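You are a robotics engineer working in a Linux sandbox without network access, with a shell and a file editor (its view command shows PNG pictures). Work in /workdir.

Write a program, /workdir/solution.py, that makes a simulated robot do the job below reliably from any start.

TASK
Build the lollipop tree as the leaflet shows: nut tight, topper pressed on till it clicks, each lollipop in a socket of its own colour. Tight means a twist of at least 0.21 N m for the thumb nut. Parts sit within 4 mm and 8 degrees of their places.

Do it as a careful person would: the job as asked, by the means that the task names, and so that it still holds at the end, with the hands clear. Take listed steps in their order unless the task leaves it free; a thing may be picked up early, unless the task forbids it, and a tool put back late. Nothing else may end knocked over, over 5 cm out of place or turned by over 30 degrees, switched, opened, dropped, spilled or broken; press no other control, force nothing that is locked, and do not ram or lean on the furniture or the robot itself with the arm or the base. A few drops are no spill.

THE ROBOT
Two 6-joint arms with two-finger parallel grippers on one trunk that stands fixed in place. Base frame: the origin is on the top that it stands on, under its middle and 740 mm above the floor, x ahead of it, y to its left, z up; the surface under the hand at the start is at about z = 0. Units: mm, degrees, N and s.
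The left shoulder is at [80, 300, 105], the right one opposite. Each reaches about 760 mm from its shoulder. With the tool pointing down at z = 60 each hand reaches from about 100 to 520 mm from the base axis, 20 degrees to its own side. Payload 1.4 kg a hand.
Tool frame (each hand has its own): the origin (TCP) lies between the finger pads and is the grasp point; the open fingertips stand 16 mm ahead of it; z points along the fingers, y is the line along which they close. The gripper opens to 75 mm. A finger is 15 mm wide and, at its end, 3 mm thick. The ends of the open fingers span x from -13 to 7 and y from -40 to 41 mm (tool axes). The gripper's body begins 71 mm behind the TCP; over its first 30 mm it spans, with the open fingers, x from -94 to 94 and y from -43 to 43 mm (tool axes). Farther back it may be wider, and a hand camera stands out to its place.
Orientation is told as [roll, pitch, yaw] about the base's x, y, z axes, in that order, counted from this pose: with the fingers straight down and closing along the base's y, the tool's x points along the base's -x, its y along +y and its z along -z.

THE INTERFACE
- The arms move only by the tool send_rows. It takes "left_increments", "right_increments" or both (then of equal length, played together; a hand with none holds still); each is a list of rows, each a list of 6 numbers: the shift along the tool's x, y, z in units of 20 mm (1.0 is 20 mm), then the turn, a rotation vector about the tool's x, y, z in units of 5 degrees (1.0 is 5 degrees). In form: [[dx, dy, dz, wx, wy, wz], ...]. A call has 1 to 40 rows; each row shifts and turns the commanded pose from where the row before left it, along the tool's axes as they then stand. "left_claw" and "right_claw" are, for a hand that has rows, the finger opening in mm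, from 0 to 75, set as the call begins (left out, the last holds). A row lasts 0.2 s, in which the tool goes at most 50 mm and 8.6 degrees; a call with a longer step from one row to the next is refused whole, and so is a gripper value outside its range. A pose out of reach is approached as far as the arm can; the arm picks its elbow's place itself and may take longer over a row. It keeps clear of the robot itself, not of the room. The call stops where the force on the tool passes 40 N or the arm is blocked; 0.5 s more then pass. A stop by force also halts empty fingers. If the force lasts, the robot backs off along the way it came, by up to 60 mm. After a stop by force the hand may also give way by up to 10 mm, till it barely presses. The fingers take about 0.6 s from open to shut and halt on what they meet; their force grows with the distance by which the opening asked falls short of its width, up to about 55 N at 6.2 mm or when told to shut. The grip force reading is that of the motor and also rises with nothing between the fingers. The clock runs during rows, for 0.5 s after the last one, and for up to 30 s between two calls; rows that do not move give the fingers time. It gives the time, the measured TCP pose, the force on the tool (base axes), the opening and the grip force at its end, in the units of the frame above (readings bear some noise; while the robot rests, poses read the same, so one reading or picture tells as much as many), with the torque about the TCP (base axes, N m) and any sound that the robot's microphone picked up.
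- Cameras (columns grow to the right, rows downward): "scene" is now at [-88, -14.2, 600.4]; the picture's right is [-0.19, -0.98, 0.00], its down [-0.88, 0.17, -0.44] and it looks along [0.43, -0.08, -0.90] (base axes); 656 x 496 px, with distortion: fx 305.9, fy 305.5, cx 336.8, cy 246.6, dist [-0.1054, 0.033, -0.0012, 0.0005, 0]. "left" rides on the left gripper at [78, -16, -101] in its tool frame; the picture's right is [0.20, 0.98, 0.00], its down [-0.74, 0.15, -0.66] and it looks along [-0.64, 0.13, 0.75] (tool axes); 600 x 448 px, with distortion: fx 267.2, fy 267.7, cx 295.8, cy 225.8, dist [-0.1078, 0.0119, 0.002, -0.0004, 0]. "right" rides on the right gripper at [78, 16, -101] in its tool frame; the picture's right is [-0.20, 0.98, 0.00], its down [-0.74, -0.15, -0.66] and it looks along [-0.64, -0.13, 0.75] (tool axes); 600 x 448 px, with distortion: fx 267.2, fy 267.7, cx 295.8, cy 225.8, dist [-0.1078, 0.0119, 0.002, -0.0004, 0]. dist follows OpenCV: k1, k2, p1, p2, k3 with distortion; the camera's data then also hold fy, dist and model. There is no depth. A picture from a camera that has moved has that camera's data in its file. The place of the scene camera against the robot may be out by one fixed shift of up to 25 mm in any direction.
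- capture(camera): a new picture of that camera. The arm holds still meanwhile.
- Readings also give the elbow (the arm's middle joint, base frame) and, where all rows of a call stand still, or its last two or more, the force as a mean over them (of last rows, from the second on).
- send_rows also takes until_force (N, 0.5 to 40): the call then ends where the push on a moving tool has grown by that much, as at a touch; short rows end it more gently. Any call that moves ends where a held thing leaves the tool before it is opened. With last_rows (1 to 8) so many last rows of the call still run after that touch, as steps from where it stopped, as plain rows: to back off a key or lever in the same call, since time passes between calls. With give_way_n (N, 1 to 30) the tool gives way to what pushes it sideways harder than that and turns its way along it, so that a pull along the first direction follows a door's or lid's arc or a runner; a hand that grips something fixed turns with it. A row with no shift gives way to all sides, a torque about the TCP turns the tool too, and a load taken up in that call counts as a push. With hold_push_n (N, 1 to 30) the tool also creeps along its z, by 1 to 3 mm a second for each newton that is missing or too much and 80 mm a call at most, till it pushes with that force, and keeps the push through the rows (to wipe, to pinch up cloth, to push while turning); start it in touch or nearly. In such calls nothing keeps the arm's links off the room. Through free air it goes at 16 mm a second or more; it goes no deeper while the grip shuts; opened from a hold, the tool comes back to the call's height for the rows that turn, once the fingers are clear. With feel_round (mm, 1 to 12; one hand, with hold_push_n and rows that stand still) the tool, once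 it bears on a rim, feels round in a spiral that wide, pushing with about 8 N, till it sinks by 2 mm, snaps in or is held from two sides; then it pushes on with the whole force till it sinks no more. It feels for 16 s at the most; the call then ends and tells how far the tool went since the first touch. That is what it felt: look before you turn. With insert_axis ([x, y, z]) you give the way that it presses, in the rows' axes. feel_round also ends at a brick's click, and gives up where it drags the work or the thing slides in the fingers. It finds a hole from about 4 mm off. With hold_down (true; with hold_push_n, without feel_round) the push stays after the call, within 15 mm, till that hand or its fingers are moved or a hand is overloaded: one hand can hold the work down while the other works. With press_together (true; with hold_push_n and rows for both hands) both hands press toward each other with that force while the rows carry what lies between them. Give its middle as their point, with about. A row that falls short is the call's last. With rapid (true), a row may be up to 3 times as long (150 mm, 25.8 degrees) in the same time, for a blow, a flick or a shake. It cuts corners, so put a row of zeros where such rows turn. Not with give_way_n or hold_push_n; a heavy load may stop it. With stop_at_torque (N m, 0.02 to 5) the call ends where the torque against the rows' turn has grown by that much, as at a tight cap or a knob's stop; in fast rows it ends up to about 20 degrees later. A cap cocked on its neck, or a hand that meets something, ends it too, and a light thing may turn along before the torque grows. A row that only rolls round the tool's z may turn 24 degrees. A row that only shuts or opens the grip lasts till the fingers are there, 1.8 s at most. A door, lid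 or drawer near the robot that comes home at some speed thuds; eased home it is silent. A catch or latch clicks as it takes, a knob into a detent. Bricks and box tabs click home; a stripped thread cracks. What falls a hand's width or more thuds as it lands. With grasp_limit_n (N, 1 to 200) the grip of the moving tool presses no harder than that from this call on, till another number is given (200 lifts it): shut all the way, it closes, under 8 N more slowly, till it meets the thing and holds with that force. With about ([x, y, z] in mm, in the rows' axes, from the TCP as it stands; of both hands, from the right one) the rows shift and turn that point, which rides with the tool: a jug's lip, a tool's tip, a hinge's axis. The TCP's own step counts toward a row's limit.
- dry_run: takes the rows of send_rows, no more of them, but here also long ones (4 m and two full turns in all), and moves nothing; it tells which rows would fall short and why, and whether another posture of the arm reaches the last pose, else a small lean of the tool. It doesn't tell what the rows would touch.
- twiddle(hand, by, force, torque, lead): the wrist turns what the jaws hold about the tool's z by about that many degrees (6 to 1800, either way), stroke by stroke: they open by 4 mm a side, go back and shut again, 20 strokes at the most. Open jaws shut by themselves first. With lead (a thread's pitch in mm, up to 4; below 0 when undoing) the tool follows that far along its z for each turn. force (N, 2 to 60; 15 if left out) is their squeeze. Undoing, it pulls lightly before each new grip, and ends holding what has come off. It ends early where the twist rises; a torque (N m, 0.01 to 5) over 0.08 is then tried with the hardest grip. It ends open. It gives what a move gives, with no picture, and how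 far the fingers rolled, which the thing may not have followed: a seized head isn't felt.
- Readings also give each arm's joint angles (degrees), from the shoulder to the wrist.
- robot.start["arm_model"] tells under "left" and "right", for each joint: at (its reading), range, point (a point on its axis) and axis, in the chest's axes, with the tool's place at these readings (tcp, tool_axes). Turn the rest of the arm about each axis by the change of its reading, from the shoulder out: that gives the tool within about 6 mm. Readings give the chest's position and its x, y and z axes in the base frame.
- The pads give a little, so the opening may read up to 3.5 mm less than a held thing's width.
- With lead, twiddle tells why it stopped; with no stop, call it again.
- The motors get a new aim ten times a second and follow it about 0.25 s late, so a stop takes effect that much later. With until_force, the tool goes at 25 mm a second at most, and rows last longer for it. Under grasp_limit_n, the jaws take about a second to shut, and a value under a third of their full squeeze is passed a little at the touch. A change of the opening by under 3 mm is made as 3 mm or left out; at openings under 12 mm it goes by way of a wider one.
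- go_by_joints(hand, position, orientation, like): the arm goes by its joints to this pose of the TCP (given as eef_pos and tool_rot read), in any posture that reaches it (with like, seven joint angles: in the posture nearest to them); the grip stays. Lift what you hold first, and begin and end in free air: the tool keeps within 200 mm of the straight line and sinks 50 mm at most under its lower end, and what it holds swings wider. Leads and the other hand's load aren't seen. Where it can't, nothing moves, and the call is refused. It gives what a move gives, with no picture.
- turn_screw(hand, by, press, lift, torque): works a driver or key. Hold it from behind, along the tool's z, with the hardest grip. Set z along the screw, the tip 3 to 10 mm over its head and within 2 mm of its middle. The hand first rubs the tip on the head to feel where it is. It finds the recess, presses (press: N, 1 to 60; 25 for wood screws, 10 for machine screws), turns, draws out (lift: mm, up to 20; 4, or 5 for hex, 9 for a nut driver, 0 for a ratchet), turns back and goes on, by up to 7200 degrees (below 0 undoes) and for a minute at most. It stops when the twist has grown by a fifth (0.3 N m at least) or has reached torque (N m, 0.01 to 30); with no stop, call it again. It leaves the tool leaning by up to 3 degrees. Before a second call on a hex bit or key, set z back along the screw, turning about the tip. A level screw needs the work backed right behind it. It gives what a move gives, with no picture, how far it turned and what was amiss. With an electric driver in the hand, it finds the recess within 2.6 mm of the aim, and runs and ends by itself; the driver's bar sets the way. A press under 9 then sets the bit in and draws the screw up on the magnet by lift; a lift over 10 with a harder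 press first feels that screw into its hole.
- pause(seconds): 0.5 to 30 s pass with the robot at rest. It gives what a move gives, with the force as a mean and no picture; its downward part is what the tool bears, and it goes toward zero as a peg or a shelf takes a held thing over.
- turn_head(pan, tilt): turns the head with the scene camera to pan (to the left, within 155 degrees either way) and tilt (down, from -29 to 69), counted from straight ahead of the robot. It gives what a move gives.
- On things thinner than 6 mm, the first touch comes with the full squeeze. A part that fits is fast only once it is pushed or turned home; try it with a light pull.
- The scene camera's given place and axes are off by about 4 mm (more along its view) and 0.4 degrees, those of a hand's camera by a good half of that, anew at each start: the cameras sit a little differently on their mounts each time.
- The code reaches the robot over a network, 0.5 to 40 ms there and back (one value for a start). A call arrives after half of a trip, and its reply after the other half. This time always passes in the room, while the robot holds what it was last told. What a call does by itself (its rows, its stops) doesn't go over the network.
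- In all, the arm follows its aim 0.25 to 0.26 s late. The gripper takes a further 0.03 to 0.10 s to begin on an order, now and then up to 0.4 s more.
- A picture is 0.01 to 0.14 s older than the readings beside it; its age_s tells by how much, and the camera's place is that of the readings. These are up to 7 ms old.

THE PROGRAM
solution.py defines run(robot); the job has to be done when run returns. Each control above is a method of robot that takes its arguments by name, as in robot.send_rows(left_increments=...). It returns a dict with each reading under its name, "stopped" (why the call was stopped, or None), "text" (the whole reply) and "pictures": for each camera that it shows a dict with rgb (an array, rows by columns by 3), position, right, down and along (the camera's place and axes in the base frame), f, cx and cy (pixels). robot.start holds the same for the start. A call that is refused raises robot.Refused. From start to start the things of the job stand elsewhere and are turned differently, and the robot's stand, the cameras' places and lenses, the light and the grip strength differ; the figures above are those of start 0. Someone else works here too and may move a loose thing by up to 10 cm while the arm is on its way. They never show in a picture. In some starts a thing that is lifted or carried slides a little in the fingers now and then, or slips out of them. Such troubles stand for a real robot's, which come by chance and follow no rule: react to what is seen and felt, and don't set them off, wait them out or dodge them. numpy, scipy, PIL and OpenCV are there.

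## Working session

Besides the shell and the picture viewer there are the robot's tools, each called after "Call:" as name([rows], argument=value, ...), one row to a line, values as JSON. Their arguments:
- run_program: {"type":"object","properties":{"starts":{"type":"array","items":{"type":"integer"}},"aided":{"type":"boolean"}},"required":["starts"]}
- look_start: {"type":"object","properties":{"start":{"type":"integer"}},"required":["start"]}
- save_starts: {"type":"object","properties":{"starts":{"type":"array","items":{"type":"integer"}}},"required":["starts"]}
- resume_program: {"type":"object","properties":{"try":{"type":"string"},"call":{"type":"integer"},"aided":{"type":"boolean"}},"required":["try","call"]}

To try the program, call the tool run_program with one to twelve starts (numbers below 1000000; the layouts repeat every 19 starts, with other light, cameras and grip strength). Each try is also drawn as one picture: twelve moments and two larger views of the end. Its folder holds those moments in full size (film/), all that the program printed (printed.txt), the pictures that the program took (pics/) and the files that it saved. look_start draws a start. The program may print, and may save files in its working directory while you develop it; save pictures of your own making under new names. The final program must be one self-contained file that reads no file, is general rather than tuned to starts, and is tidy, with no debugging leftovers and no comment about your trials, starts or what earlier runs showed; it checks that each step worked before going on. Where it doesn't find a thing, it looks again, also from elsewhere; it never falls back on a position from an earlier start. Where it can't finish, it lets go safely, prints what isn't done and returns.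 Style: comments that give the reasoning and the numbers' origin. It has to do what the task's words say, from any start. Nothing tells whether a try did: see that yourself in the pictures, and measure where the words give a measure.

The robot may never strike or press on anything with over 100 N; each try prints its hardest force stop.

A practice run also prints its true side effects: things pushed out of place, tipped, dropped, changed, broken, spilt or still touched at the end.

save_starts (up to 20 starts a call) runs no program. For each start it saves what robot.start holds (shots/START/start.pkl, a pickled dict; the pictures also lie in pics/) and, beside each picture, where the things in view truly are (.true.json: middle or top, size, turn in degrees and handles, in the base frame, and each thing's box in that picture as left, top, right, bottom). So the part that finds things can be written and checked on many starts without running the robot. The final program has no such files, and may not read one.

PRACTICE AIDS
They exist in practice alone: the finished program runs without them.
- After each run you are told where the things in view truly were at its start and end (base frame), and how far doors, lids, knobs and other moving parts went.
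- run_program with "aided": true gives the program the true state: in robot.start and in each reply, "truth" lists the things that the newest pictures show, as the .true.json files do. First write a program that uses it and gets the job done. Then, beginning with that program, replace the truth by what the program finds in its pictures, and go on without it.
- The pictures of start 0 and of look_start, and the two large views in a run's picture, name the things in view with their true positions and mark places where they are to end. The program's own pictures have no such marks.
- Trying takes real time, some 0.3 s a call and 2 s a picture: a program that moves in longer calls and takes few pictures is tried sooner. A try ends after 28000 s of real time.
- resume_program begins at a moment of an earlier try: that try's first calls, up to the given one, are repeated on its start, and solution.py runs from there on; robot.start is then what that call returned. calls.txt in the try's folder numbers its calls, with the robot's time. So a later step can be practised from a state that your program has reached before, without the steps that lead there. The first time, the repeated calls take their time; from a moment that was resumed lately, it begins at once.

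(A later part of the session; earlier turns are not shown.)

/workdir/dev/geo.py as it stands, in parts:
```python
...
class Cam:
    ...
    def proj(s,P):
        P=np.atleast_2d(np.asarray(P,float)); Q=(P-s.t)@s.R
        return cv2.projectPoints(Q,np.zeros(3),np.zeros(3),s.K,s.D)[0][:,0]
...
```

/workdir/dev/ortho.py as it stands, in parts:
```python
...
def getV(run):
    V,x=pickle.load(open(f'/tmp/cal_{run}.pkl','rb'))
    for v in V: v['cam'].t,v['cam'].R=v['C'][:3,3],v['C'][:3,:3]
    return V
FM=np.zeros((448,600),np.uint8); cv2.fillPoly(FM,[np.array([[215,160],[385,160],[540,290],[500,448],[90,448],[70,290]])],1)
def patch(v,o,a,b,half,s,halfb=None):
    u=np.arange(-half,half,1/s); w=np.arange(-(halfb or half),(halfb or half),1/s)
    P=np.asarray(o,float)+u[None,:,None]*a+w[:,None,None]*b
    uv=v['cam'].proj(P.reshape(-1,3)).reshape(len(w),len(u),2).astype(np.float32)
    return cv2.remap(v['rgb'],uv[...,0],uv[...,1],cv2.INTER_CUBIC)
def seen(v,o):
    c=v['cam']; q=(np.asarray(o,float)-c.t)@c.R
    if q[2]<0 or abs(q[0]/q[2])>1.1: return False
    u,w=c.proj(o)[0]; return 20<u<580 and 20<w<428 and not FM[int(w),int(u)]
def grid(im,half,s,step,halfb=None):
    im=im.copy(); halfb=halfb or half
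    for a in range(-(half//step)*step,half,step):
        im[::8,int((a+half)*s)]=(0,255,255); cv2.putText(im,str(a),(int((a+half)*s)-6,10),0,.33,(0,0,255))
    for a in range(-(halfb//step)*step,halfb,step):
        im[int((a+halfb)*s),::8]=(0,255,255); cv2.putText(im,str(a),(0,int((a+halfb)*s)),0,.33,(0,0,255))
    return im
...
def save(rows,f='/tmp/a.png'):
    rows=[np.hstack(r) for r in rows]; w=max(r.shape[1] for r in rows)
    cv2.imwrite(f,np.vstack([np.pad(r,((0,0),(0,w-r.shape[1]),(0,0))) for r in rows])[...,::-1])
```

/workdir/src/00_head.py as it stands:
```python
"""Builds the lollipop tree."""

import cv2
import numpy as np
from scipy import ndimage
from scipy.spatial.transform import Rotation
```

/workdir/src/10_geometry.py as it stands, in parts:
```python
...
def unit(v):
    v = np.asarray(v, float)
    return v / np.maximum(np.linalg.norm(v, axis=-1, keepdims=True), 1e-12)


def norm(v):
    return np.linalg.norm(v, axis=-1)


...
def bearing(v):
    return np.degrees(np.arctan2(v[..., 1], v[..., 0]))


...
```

```bash
cd /workdir; cat dev/base1.py; cat dev/calib_try.py; cat dev/ortho.py; cat dev/geo.py; cat /tmp/k.py
```

```text
import numpy as np
from scipy.spatial.transform import Rotation as Rot
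R0=np.diag([-1.,1,-1])
def rpy2R(r): return Rot.from_euler('xyz',r,degrees=True).as_matrix()@R0
def R2rpy(R): return Rot.from_matrix(R@R0).as_euler('xyz',degrees=True)
def Rz(a): a=np.radians(a); c,s=np.cos(a),np.sin(a); return np.array([[c,-s,0],[s,c,0],[0,0,1]])
def Ry(a): a=np.radians(a); c,s=np.cos(a),np.sin(a); return np.array([[c,0,s],[0,1,0],[-s,0,c]])
def Rx(a): a=np.radians(a); c,s=np.cos(a),np.sin(a); return np.array([[1,0,0],[0,c,-s],[0,s,c]])
# q: yaw (ccw), shoulder, elbow, wrist pitch, wrist side, roll
LO=np.array([-148,-88,2,-88,-88,-118.]); HI=np.array([148,118,175,88,88,118.])
def own(q7,sg): return np.array([-sg*q7[0],q7[1],q7[3],q7[4],-sg*(q7[5]-90),-sg*q7[6]])
def fk(q,sg):
    R=Rz(q[0]); p=np.array([60,sg*300,0])+R@[20,0,105]
    R=R@Ry(q[1]); p=p+R@[0,0,264]
    R=R@Ry(q[2]); p=p+R@[-60,0,245]
    R=R@Ry(q[3]); p=p+R@[0,0,74.1]
    R=R@Rx(q[4])@Rz(q[5])
    return p+R@[44,0,166.3],R
def ik(p,R,sg):
    w=np.asarray(p,float)-R@[44,0,166.3]-[60,sg*300,105]
    q0=np.degrees(np.arctan2(w[1],w[0]))
    M=Rz(-q0)@R
    z=M[:,2]; a=np.degrees(np.arctan2(z[0],z[2]))%360; q4=-np.degrees(np.arcsin(np.clip(z[1],-1,1)))
    N=(Ry(a)@Rx(q4)).T@M; q5=np.degrees(np.arctan2(N[1,0],N[0,0]))
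    r=np.hypot(w[0],w[1])-20-74.1*np.sin(np.radians(a)); h=w[2]-74.1*np.cos(np.radians(a))
    l1,l2=264,np.hypot(245,60); d=np.hypot(r,h)
    c=(d*d-l1*l1-l2*l2)/(2*l1*l2)
    if abs(c)>1: return None
    e=np.arccos(c); q1=np.degrees(np.arctan2(r,h)-np.arctan2(l2*np.sin(e),l1+l2*np.cos(e)))
    q2=np.degrees(e+np.arctan2(60,245))
    return np.array([q0,q1,q2,a-q1-q2,q4,q5])
def margin(q): return -99 if q is None else min((q-LO).min(),(HI-q).min())
import pickle,time,cv2
LOG=[]
def keep(tag,r):
    LOG.append((tag,r)); return r
def dump():
    pickle.dump(LOG,open('log.pkl','wb'))
def rv(R): return Rot.from_matrix(R).as_rotvec(degrees=True)
def vr(w): return Rot.from_rotvec(w,degrees=True).as_matrix()
CAMP={1:np.array([78,-16.2,-101]),-1:np.array([78,16.2,-101])}
def CAMR(sg):
    r=np.array([.2025*sg,.979,0]); a=np.array([-.643,.133*sg,.754]); return np.array([r,np.cross(a,r),a]).T
class Arm:
    def __init__(s,robot,h):
        s.r=robot; s.h=h; s.sg=1 if h=='left' else -1; s.last=robot.start
        s.p,s.R=s.meas()
    def meas(s):
        return np.array(s.last[s.h+'_eef_pos']),rpy2R(s.last[s.h+'_tool_rot'])
    def send(s,poses,claw=None,**kw):
        for k in range(0,len(poses),40):
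            rows=[]
            for p,R in poses[k:k+40]:
                rows.append(list(s.R.T@(p-s.p)/20)+list(rv(s.R.T@R)/5)); s.p,s.R=np.array(p,float),R
            a={s.h+'_increments':rows}
            if claw is not None: a[s.h+'_claw']=claw
            r=s.r.send_rows(**a,**kw); s.last=r
            keep(('go',s.h,s.p,s.R),r)
            pm,Rm=s.meas()
            extra=[l for l in r['text'].split('\n') if not l.startswith(('left_','right_','clock','chest','head')) and 'joints allow' not in l]
            print(s.h,'cmd',np.round(s.p,1),np.round(R2rpy(s.R),1),'err',(pm-s.p).round(1),rv(Rm@s.R.T).round(1),'F',r[s.h+'_wrist_force'],'op',r[s.h+'_opening'],r[s.h+'_grip_force'],r['stopped'],'t',r['clock'],extra)
        return r
    def line(s,p,R,step=25,astep=6,hold=0,**kw):
        if np.ndim(R)==1: R=rpy2R(R)
        p=np.array(p,float); w=rv(s.R.T@R)
        n=max(1,int(np.ceil(max(np.linalg.norm(p-s.p)/step,np.linalg.norm(w)/astep))))
        poses=[(s.p+(p-s.p)*i/n,s.R@vr(w*i/n)) for i in range(1,n+1)]
        m=min(margin(ik(*x,s.sg)) for x in poses)
        assert m>0,('unreachable',p,R2rpy(R),m)
        return s.send(poses+[poses[-1]]*hold,**kw)
    def joint(s,q,hold=1,**kw):
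        assert margin(q)>0,q
        q0=ik(s.p,s.R,s.sg); n=1
        while True:
            poses=[fk(q0+(q-q0)*i/n,s.sg) for i in range(n+1)]
            if all(np.linalg.norm(a[0]-b[0])<40 and np.linalg.norm(rv(a[1].T@b[1]))<8 for a,b in zip(poses,poses[1:])): break
            n+=1
        return s.send(poses[1:]+[poses[-1]]*hold,**kw)
    def to(s,p,R,**kw):
        if np.ndim(R)==1: R=rpy2R(R)
        return s.joint(ik(p,R,s.sg),**kw)
    def snap(s,cam=None):
        return keep(('snap',cam or s.h,s.last),s.r.capture(camera=cam or s.h))
import sys,pickle,time
exec(open('/workdir/src/00_head.py').read()+open('/workdir/src/10_geometry.py').read())
sys.path.insert(0,'/workdir/dev')
from geo import Cam
np.set_printoptions(linewidth=200,suppress=True,precision=2)
def load(run):
    V=[];prev={}
    for tag,r in pickle.load(open(run+'/log.pkl','rb')):
        if tag[0]=='snap' and tag[1]!='scene':
            h=tag[1]; sg=1 if h=='left' else -1; p=r['pictures'][h]; c=Cam(p); T=read_pose(tag[2],h); q=backward(T,sg)
            C=shift(c.t); C[:3,:3]=c.R
            d=np.sign(q[0]-prev.get(h,q[0])); prev[h]=q[0]
            V.append(dict(h=h,sg=sg,rgb=p['rgb'],cam=c,mount=inverse(T)@C,q=q+sag(q,sg)-np.r_[YAW_PLAY*d,0,0,0,0,0],rd=tag[2],F=np.abs(tag[2][h+'_wrist_force']).max(),st=tag[2]['stopped']))
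    return V
def features(V):
    sift=cv2.SIFT_create(contrastThreshold=0.015,enable_precise_upscale=True)
    for v in V:
        m=np.full(v['rgb'].shape[:2],255,np.uint8); cv2.fillPoly(m,[np.array([[215,150],[385,150],[540,290],[500,448],[90,448],[70,290]])],0)
        k,d=sift.detectAndCompute(cv2.cvtColor(v['rgb'],cv2.COLOR_RGB2GRAY),m)
        v['d']=np.sqrt(d/d.sum(1,keepdims=True)); v['ray']=v['cam'].ray([x.pt for x in k])@v['cam'].R
def calibrate(V):
    bf=cv2.BFMatcher(); M=[]
    for i,a in enumerate(V):
        for j,b in enumerate(V[:i]):
            m=[(x.queryIdx,x.trainIdx) for x,y in bf.knnMatch(a['d'],b['d'],2) if x.distance<.75*y.distance]
            if len(m)<12: continue
            ia,ib=np.array(m).T; ra,rb=a['ray'][ia],b['ray'][ib]
            E,inl=cv2.findEssentialMat(ra[:,:2]/ra[:,2:],rb[:,:2]/rb[:,2:],np.eye(3),cv2.RANSAC,.999,1/267)
            if inl is None or inl.sum()<12: continue
            k=inl[:,0]>0; M.append(np.c_[np.tile([i,j],(k.sum(),1)),ra[k],rb[k],np.full(k.sum(),min(1,(25/k.sum())**.5))])
    M=np.vstack(M); I,J=M[:,:2].T.astype(int)
    sig=np.tile([2]*6+[2.5]*3+[.3]*3,2)
    def cams(x):
        x=(x*sig).reshape(2,12)
        return np.array([forward(v['q']+x[int(v['sg']<0),:6],v['sg'])@shift(x[int(v['sg']<0),6:9])@v['mount']@pose_of(np.r_[0,0,0,x[int(v['sg']<0),9:]]) for v in V])
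    def gap(x):
        C=cams(x); a=np.einsum('nij,nj->ni',C[I,:3,:3],M[:,2:5]); b=np.einsum('nij,nj->ni',C[J,:3,:3],M[:,5:8]); t=C[I,:3,3]-C[J,:3,3]
        return 267*np.sum(np.cross(a,b)*t,1)/np.sqrt(norm(np.cross(a,t))**2+norm(np.cross(b,t))**2)
    x=np.zeros(24)
    for s in (20,10,5,2.5,1.5,1,1):
        w=M[:,8]/np.sqrt(1+(gap(x)/s)**2)/s
        x,cov=least_squares(lambda x:np.r_[w*gap(x),x],x,2)
    print(len(V),len(M),'median gap',np.median(np.abs(gap(x))).round(2),(x*sig).reshape(2,12).tolist() if 0 else '')
    print((x*sig).reshape(2,12)); 
    return (x*sig).reshape(2,12),cams(x),(np.sqrt(np.diag(cov))*sig).reshape(2,12)
if __name__=='__main__':
    for run in ('003_start0','003_start19','004_start3'):
        V=[v for v in load('/workdir/runs/'+run) if v['F']<8 and not v['st'] and v['rd'][v['h']+'_opening']>70]; features(V); t=time.time()
        x,C,sd=calibrate(V); print(sd,time.time()-t)
        for v,c in zip(V,C): v['C']=c; del v['d']
        pickle.dump((V,x),open(f'/tmp/cal_{run}.pkl','wb'))
        if run=='003_start0':
            features(V)
            for k in range(3): calibrate(V[k::4])
import sys; sys.path.insert(0,'/workdir/dev')
from calib_try import *
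def getV(run):
    V,x=pickle.load(open(f'/tmp/cal_{run}.pkl','rb'))
    for v in V: v['cam'].t,v['cam'].R=v['C'][:3,3],v['C'][:3,:3]
    return V
FM=np.zeros((448,600),np.uint8); cv2.fillPoly(FM,[np.array([[215,160],[385,160],[540,290],[500,448],[90,448],[70,290]])],1)
def patch(v,o,a,b,half,s,halfb=None):
    u=np.arange(-half,half,1/s); w=np.arange(-(halfb or half),(halfb or half),1/s)
    P=np.asarray(o,float)+u[None,:,None]*a+w[:,None,None]*b
    uv=v['cam'].proj(P.reshape(-1,3)).reshape(len(w),len(u),2).astype(np.float32)
    return cv2.remap(v['rgb'],uv[...,0],uv[...,1],cv2.INTER_CUBIC)
def seen(v,o):
    c=v['cam']; q=(np.asarray(o,float)-c.t)@c.R
    if q[2]<0 or abs(q[0]/q[2])>1.1: return False
    u,w=c.proj(o)[0]; return 20<u<580 and 20<w<428 and not FM[int(w),int(u)]
def grid(im,half,s,step,halfb=None):
    im=im.copy(); halfb=halfb or half
    for a in range(-(half//step)*step,half,step):
        im[::8,int((a+half)*s)]=(0,255,255); cv2.putText(im,str(a),(int((a+half)*s)-6,10),0,.33,(0,0,255))
    for a in range(-(halfb//step)*step,halfb,step):
        im[int((a+halfb)*s),::8]=(0,255,255); cv2.putText(im,str(a),(0,int((a+halfb)*s)),0,.33,(0,0,255))
    return im
def comp(V,o,half,s,step=10):
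    L=[patch(v,o,X,-Y,half,s) for v in V if seen(v,o)]
    im=grid(np.median(L,0).astype(np.uint8),half,s,step); cv2.putText(im,f'{o} n={len(L)}',(20,25),0,.45,(255,0,255)); return im
def save(rows,f='/tmp/a.png'):
    rows=[np.hstack(r) for r in rows]; w=max(r.shape[1] for r in rows)
    cv2.imwrite(f,np.vstack([np.pad(r,((0,0),(0,w-r.shape[1]),(0,0))) for r in rows])[...,::-1])
import numpy as np, cv2
from scipy.spatial.transform import Rotation as Rot
R0=np.diag([-1.,1,-1])
def rpy2R(r): return Rot.from_euler('xyz',r,degrees=True).as_matrix()@R0
def R2rpy(R): return Rot.from_matrix(R@R0).as_euler('xyz',degrees=True)
class Cam:
    def __init__(s,p):
        s.t=np.array(p['position'],float)
        M=np.array([p['right'],p['down'],p['along']],float).T
        u,_,v=np.linalg.svd(M); s.R=u@v
        s.K=np.array([[p['f'],0,p['cx']],[0,p.get('fy',p['f']),p['cy']],[0,0,1.]])
        s.D=np.array(p.get('dist',np.zeros(5)),float)
    def proj(s,P):
        P=np.atleast_2d(np.asarray(P,float)); Q=(P-s.t)@s.R
        return cv2.projectPoints(Q,np.zeros(3),np.zeros(3),s.K,s.D)[0][:,0]
    def ray(s,uv):
        uv=np.atleast_2d(np.asarray(uv,float))
        n=cv2.undistortPointsIter(uv[:,None],s.K,s.D,None,None,(3,30,1e-9))[:,0]
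        d=np.c_[n,np.ones(len(n))]@s.R.T
        return d/np.linalg.norm(d,axis=1)[:,None]
    def onz(s,uv,z):
        d=s.ray(uv); return s.t+d*((z-s.t[2])/d[:,2])[:,None]
import sys; sys.path.insert(0,'dev')
from ortho import *
V=getV('003_start0')
save([[comp(V,[314,-78,z],80,2.8,20) for z in (8,14)]+[comp(V,[314,-78,z],20,11.2,5) for z in (100,130)],
 [comp(V,[464,-231,z],25,9,5) for z in (0,12)]+[comp(V,[562,-384,18],56,4,10),comp(V,[450,-29,11],56,4,10)]])
L=[]
for v in sorted(V,key=lambda v:norm(v['cam'].t-[314,-78,80])):
    if seen(v,[314,-78,20]) and seen(v,[314,-78,130]):
        d=unit(v['cam'].t-[314,-78,100])
        if d[2]<.9:
            im=grid(patch(v,[314,-78,70],unit(np.cross(Z,d)),-Z,25,6,75),25,6,10,75); cv2.putText(im,f'az {bearing(d):.0f} el {np.degrees(np.arcsin(d[2])):.0f}',(30,30),0,.5,(255,255,0)); L.append(im)
print(len(L)); save([L[:6]],'/tmp/b.png')
```

```bash
cd /workdir; cat > /tmp/p.py <<'E'
import re
s=open('dev/ortho.py').read()
s=s.replace("rows=[np.hstack(r) for r in rows]","rows=[np.hstack([np.pad(i,((0,max(j.shape[0] for j in r)-i.shape[0]),(0,0),(0,0))) for i in r]) for r in rows]")
open('dev/ortho.py','w').write(s)
E
python /tmp/p.py; python /tmp/k.py; ls -la /tmp/a.png /tmp/b.png; cat start0/pics/000_scene.json | head -50; ls start0 start0/pics pics
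```

```text
10
-rw-r--r-- 1 agent agent 1153100 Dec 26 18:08 /tmp/a.png
-rw-r--r-- 1 agent agent 1307617 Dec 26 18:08 /tmp/b.png
{"position": [-88.0, -14.2, 600.4], "right": [-0.1929, -0.9812, 0.0], "down": [-0.8822, 0.1734, -0.4377], "along": [0.4295, -0.0844, -0.8991], "f": 305.9, "cx": 336.8, "cy": 246.6, "fy": 305.5, "dist": [-0.1054, 0.033, -0.0012, 0.0005, 0], "model": "radial", "age_s": 0.022}pics:

start0:
pics

start0/pics:
000_left.json
000_left.png
000_right.json
000_right.png
000_scene.json
000_scene.png
```

View /tmp/a.png

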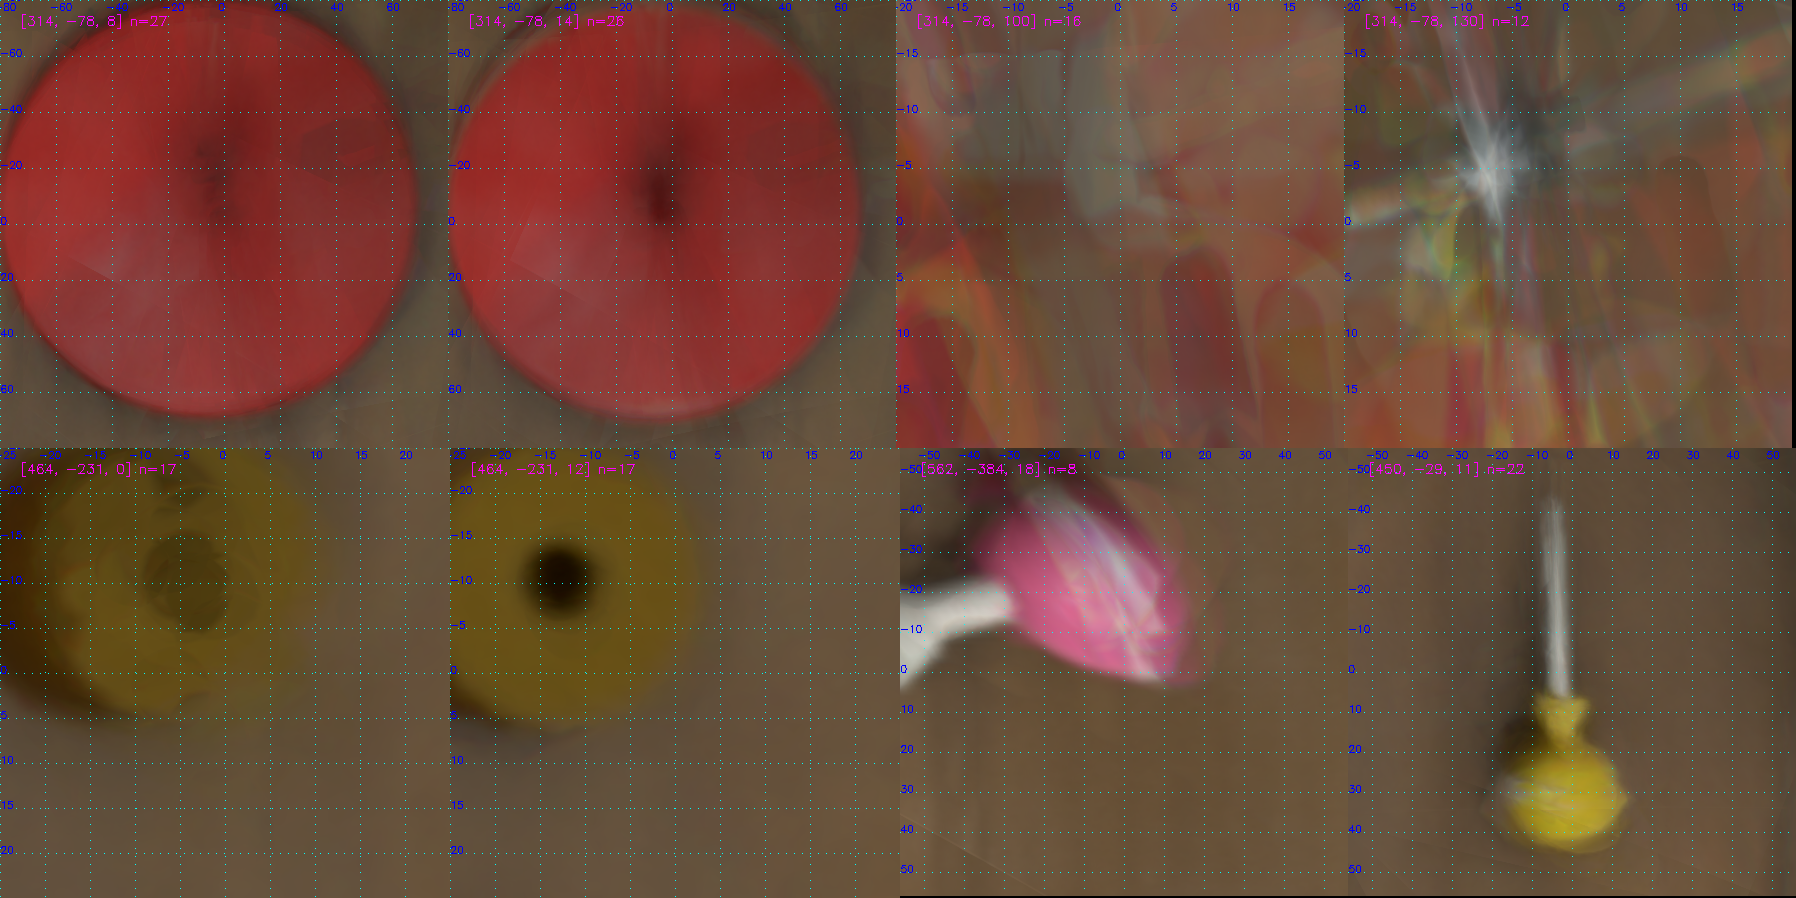

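View /tmp/b.png

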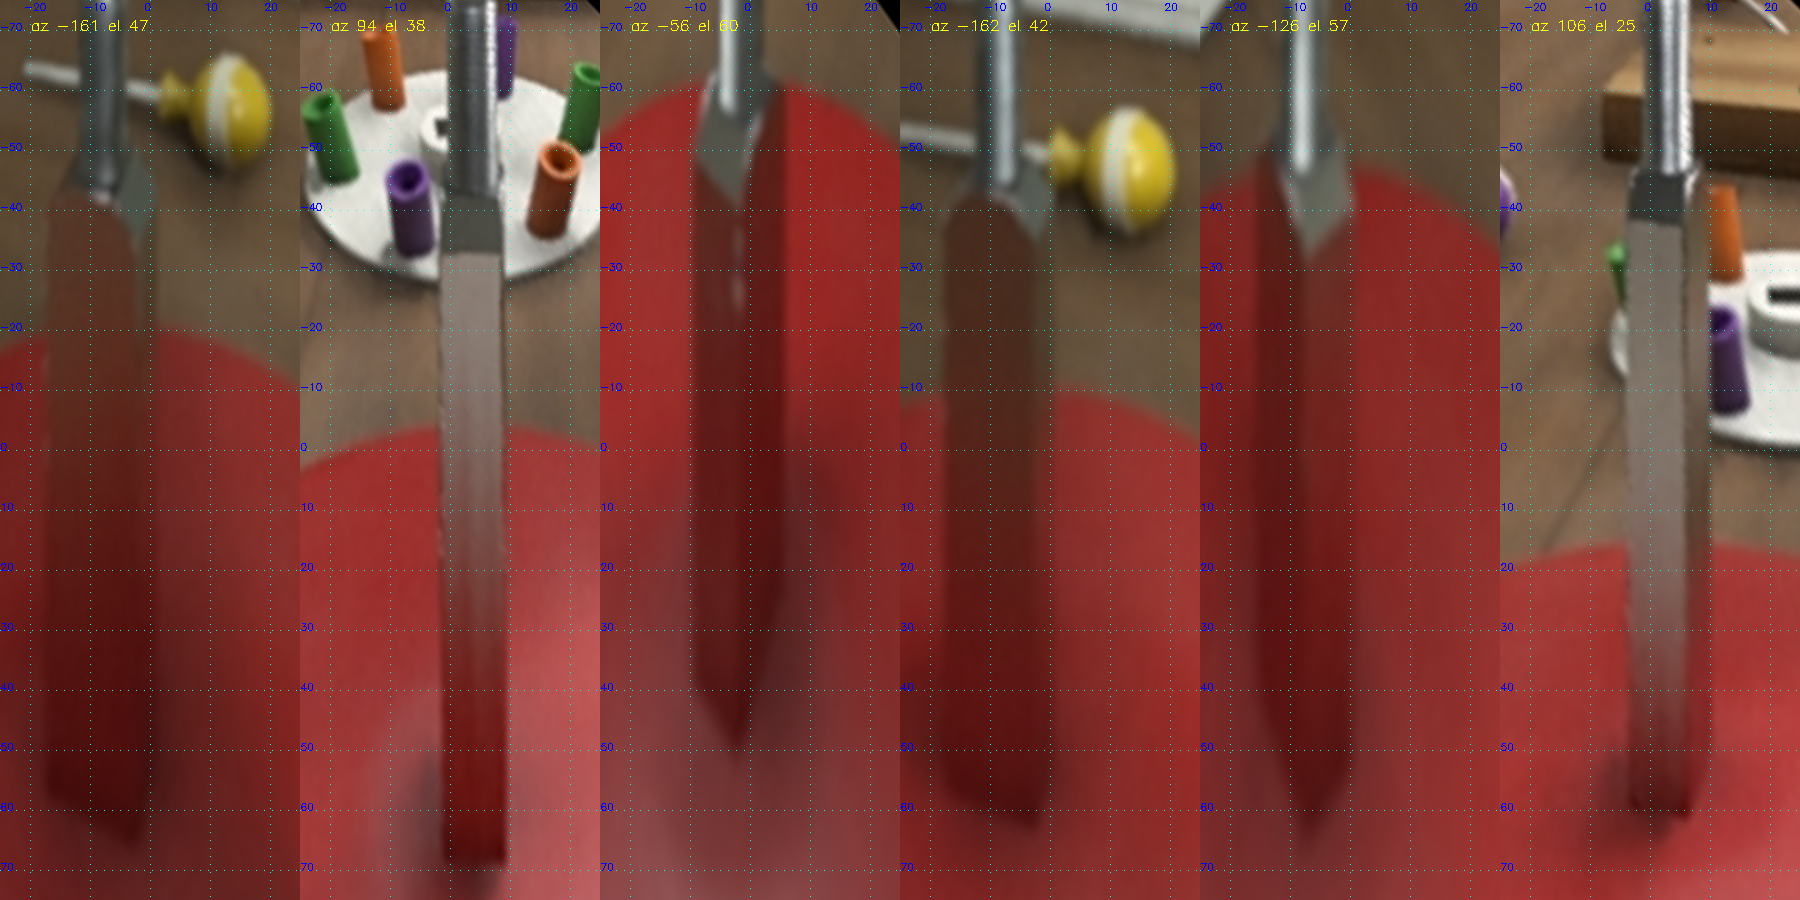

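View /workdir/start0/pics/000_scene.png

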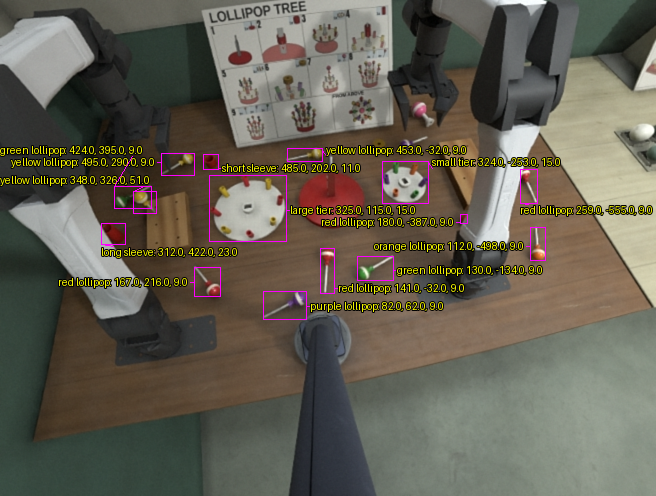

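```bash
cd /workdir; cat > /tmp/k.py <<'E'
import sys; sys.path.insert(0,'dev')
from ortho import *
V=getV('003_start0')
def side(o,h,hb,s,n=6,maxz=.9,step=10):
    L=[]
    o=np.array(o,float)
    for v in sorted(V,key=lambda v:norm(v['cam'].t-o)):
        if seen(v,o):
            d=unit(v['cam'].t-o)
            if d[2]<maxz:
                im=grid(patch(v,o,unit(np.cross(Z,d)),-Z,h,s,hb),h,s,step,hb); cv2.putText(im,f'az {bearing(d):.0f} el {np.degrees(np.arcsin(d[2])):.0f} d {norm(v["cam"].t-o):.0f}',(30,30),0,.5,(255,255,0)); L.append(im)
    return L[:n]
def face(o,h,s,n=6,step=10):
    L=[]
    o=np.array(o,float)
    for v in sorted(V,key=lambda v:norm(v['cam'].t-o)):
        if seen(v,o):
            d=unit(v['cam'].t-o); a=unit(np.cross(Z,d))
            im=grid(patch(v,o,a,np.cross(a,d),h,s),h,s,step); cv2.putText(im,f'az {bearing(d):.0f} el {np.degrees(np.arcsin(d[2])):.0f} d {norm(v["cam"].t-o):.0f}',(30,30),0,.5,(255,255,0)); L.append(im)
    return L[:n]
if __name__=='__main__':
    save([side([307,-73,130],25,45,6,maxz=.8),side([451,-221,8],25,20,6,maxz=.8,step=5)],'/tmp/b.png')
    L=face([530,-372,18],60,3.7,8)
    save([L[:4],L[4:]],'/tmp/a.png')
E
python /tmp/k.py
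```

```text
(no output)
```

View /tmp/a.png

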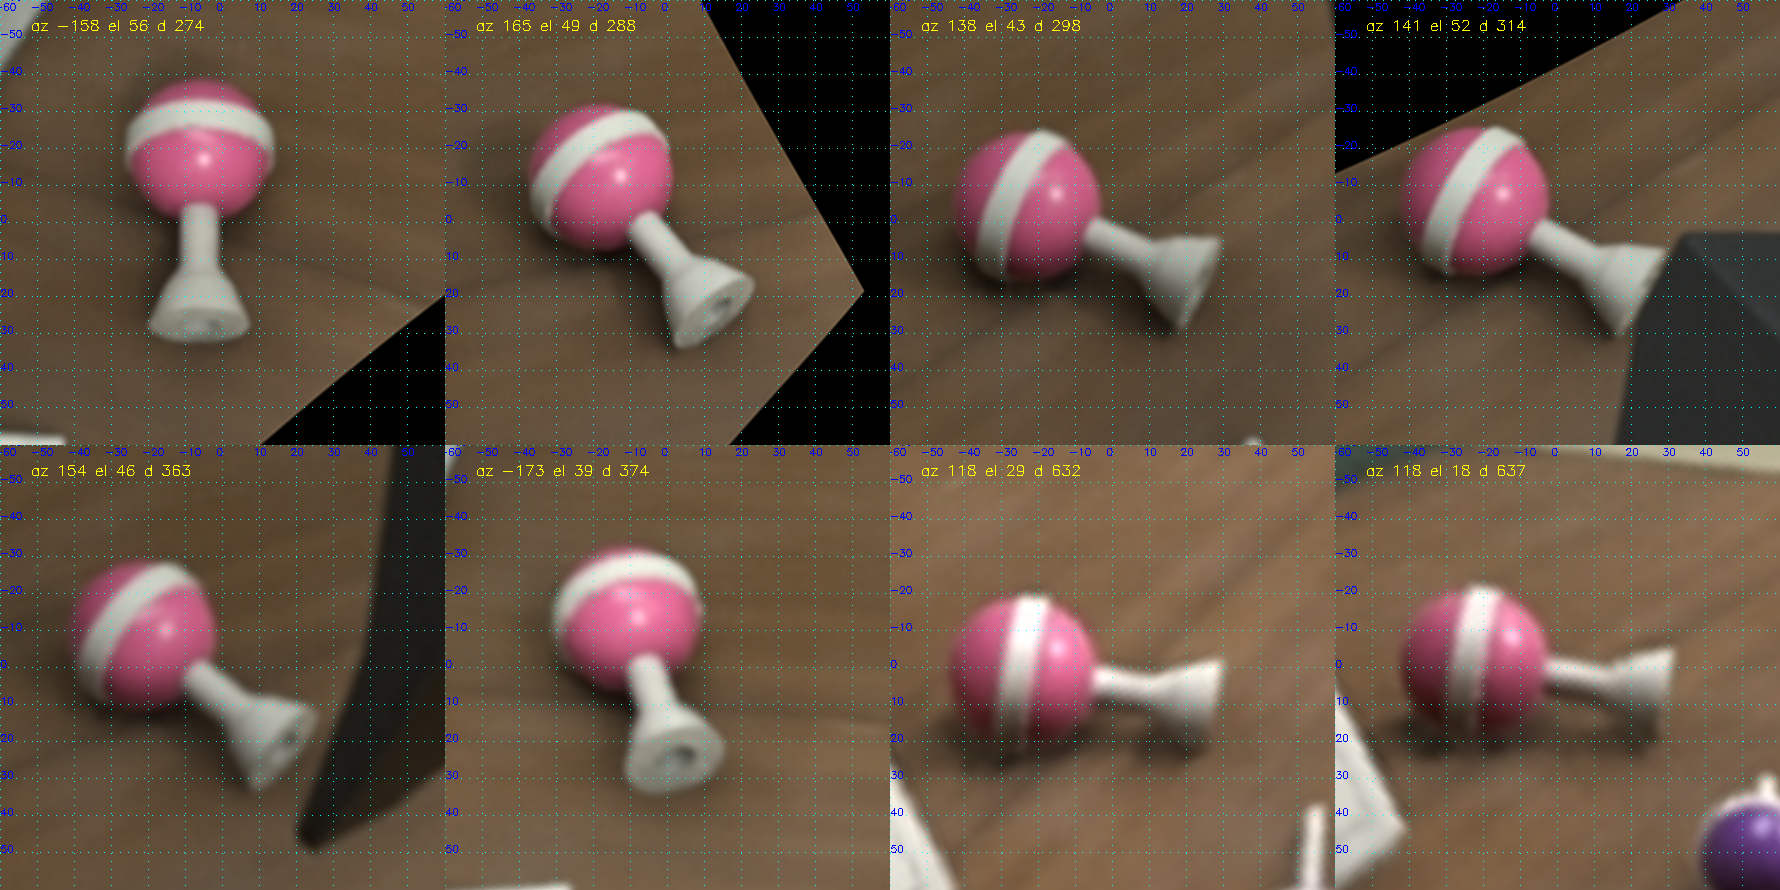

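View /tmp/b.png

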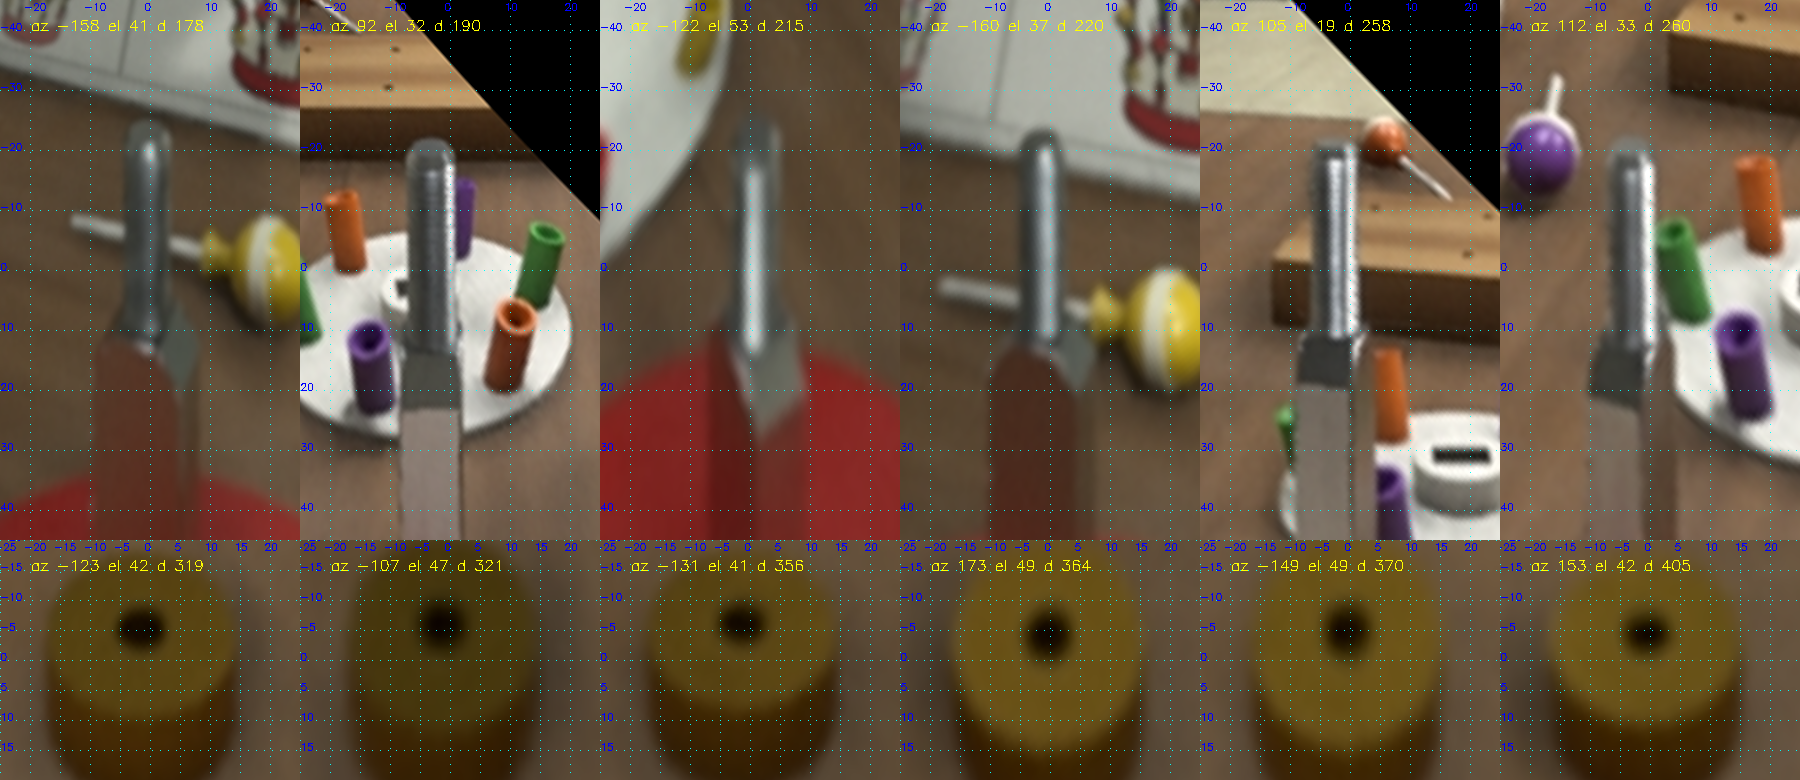

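```bash
cd /workdir; cat > /tmp/k2.py <<'E'
import sys; sys.path.insert(0,'dev'); sys.path.insert(0,'/tmp')
from ortho import *
V=getV('003_start0')
def big(z,x0,x1,y0,y1,s):
    xs=np.arange(x0,x1,1/s); ys=np.arange(y1,y0,-1/s)
    P=np.stack(np.broadcast_arrays(xs[::-1,None],ys[None,:],z),-1).reshape(-1,3)
    L=[]
    for v in V[::2]:
        q=(P-v['cam'].t)@v['cam'].R
        uv=v['cam'].proj(P).reshape(len(xs),len(ys),2).astype(np.float32)
        ok=((q[:,2]>0)&(norm(q[:,:2])<1.4*q[:,2])).reshape(len(xs),len(ys))&(cv2.remap(1-FM,uv[...,0],uv[...,1],cv2.INTER_NEAREST)>0)
        im=cv2.remap(v['rgb'],uv[...,0],uv[...,1],cv2.INTER_LINEAR).astype(np.float32); im[~ok]=np.nan; L.append(im)
    im=np.nan_to_num(np.nanmedian(L,0)).astype(np.uint8).copy()
    for x in range(int(np.ceil(x0/50)*50),x1,50): im[int((x1-x)*s)-1,::8]=(0,255,255); cv2.putText(im,str(x),(0,int((x1-x)*s)),0,.35,(0,0,255))
    for y in range(int(np.ceil(y0/50)*50),y1,50): im[::8,int((y1-y)*s)-1]=(0,255,255); cv2.putText(im,str(y),(int((y1-y)*s),10),0,.35,(0,0,255))
    return im
import warnings; warnings.simplefilter('ignore')
save([[big(0,-100,780,-760,620,.6),big(25,150,500,-560,440,.9)]],'/tmp/a.png')
# pictures that see the mast, pedestals
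L=[v['rgb'] for v in V if seen(v,[0,0,100]) or seen(v,[60,-300,30])or seen(v,[60,300,30])]
print(len(L)); L=L[::max(1,len(L)//6)][:6]; save([L[:3],L[3:]],'/tmp/b.png')
E
python /tmp/k2.py
```

```text
8
```

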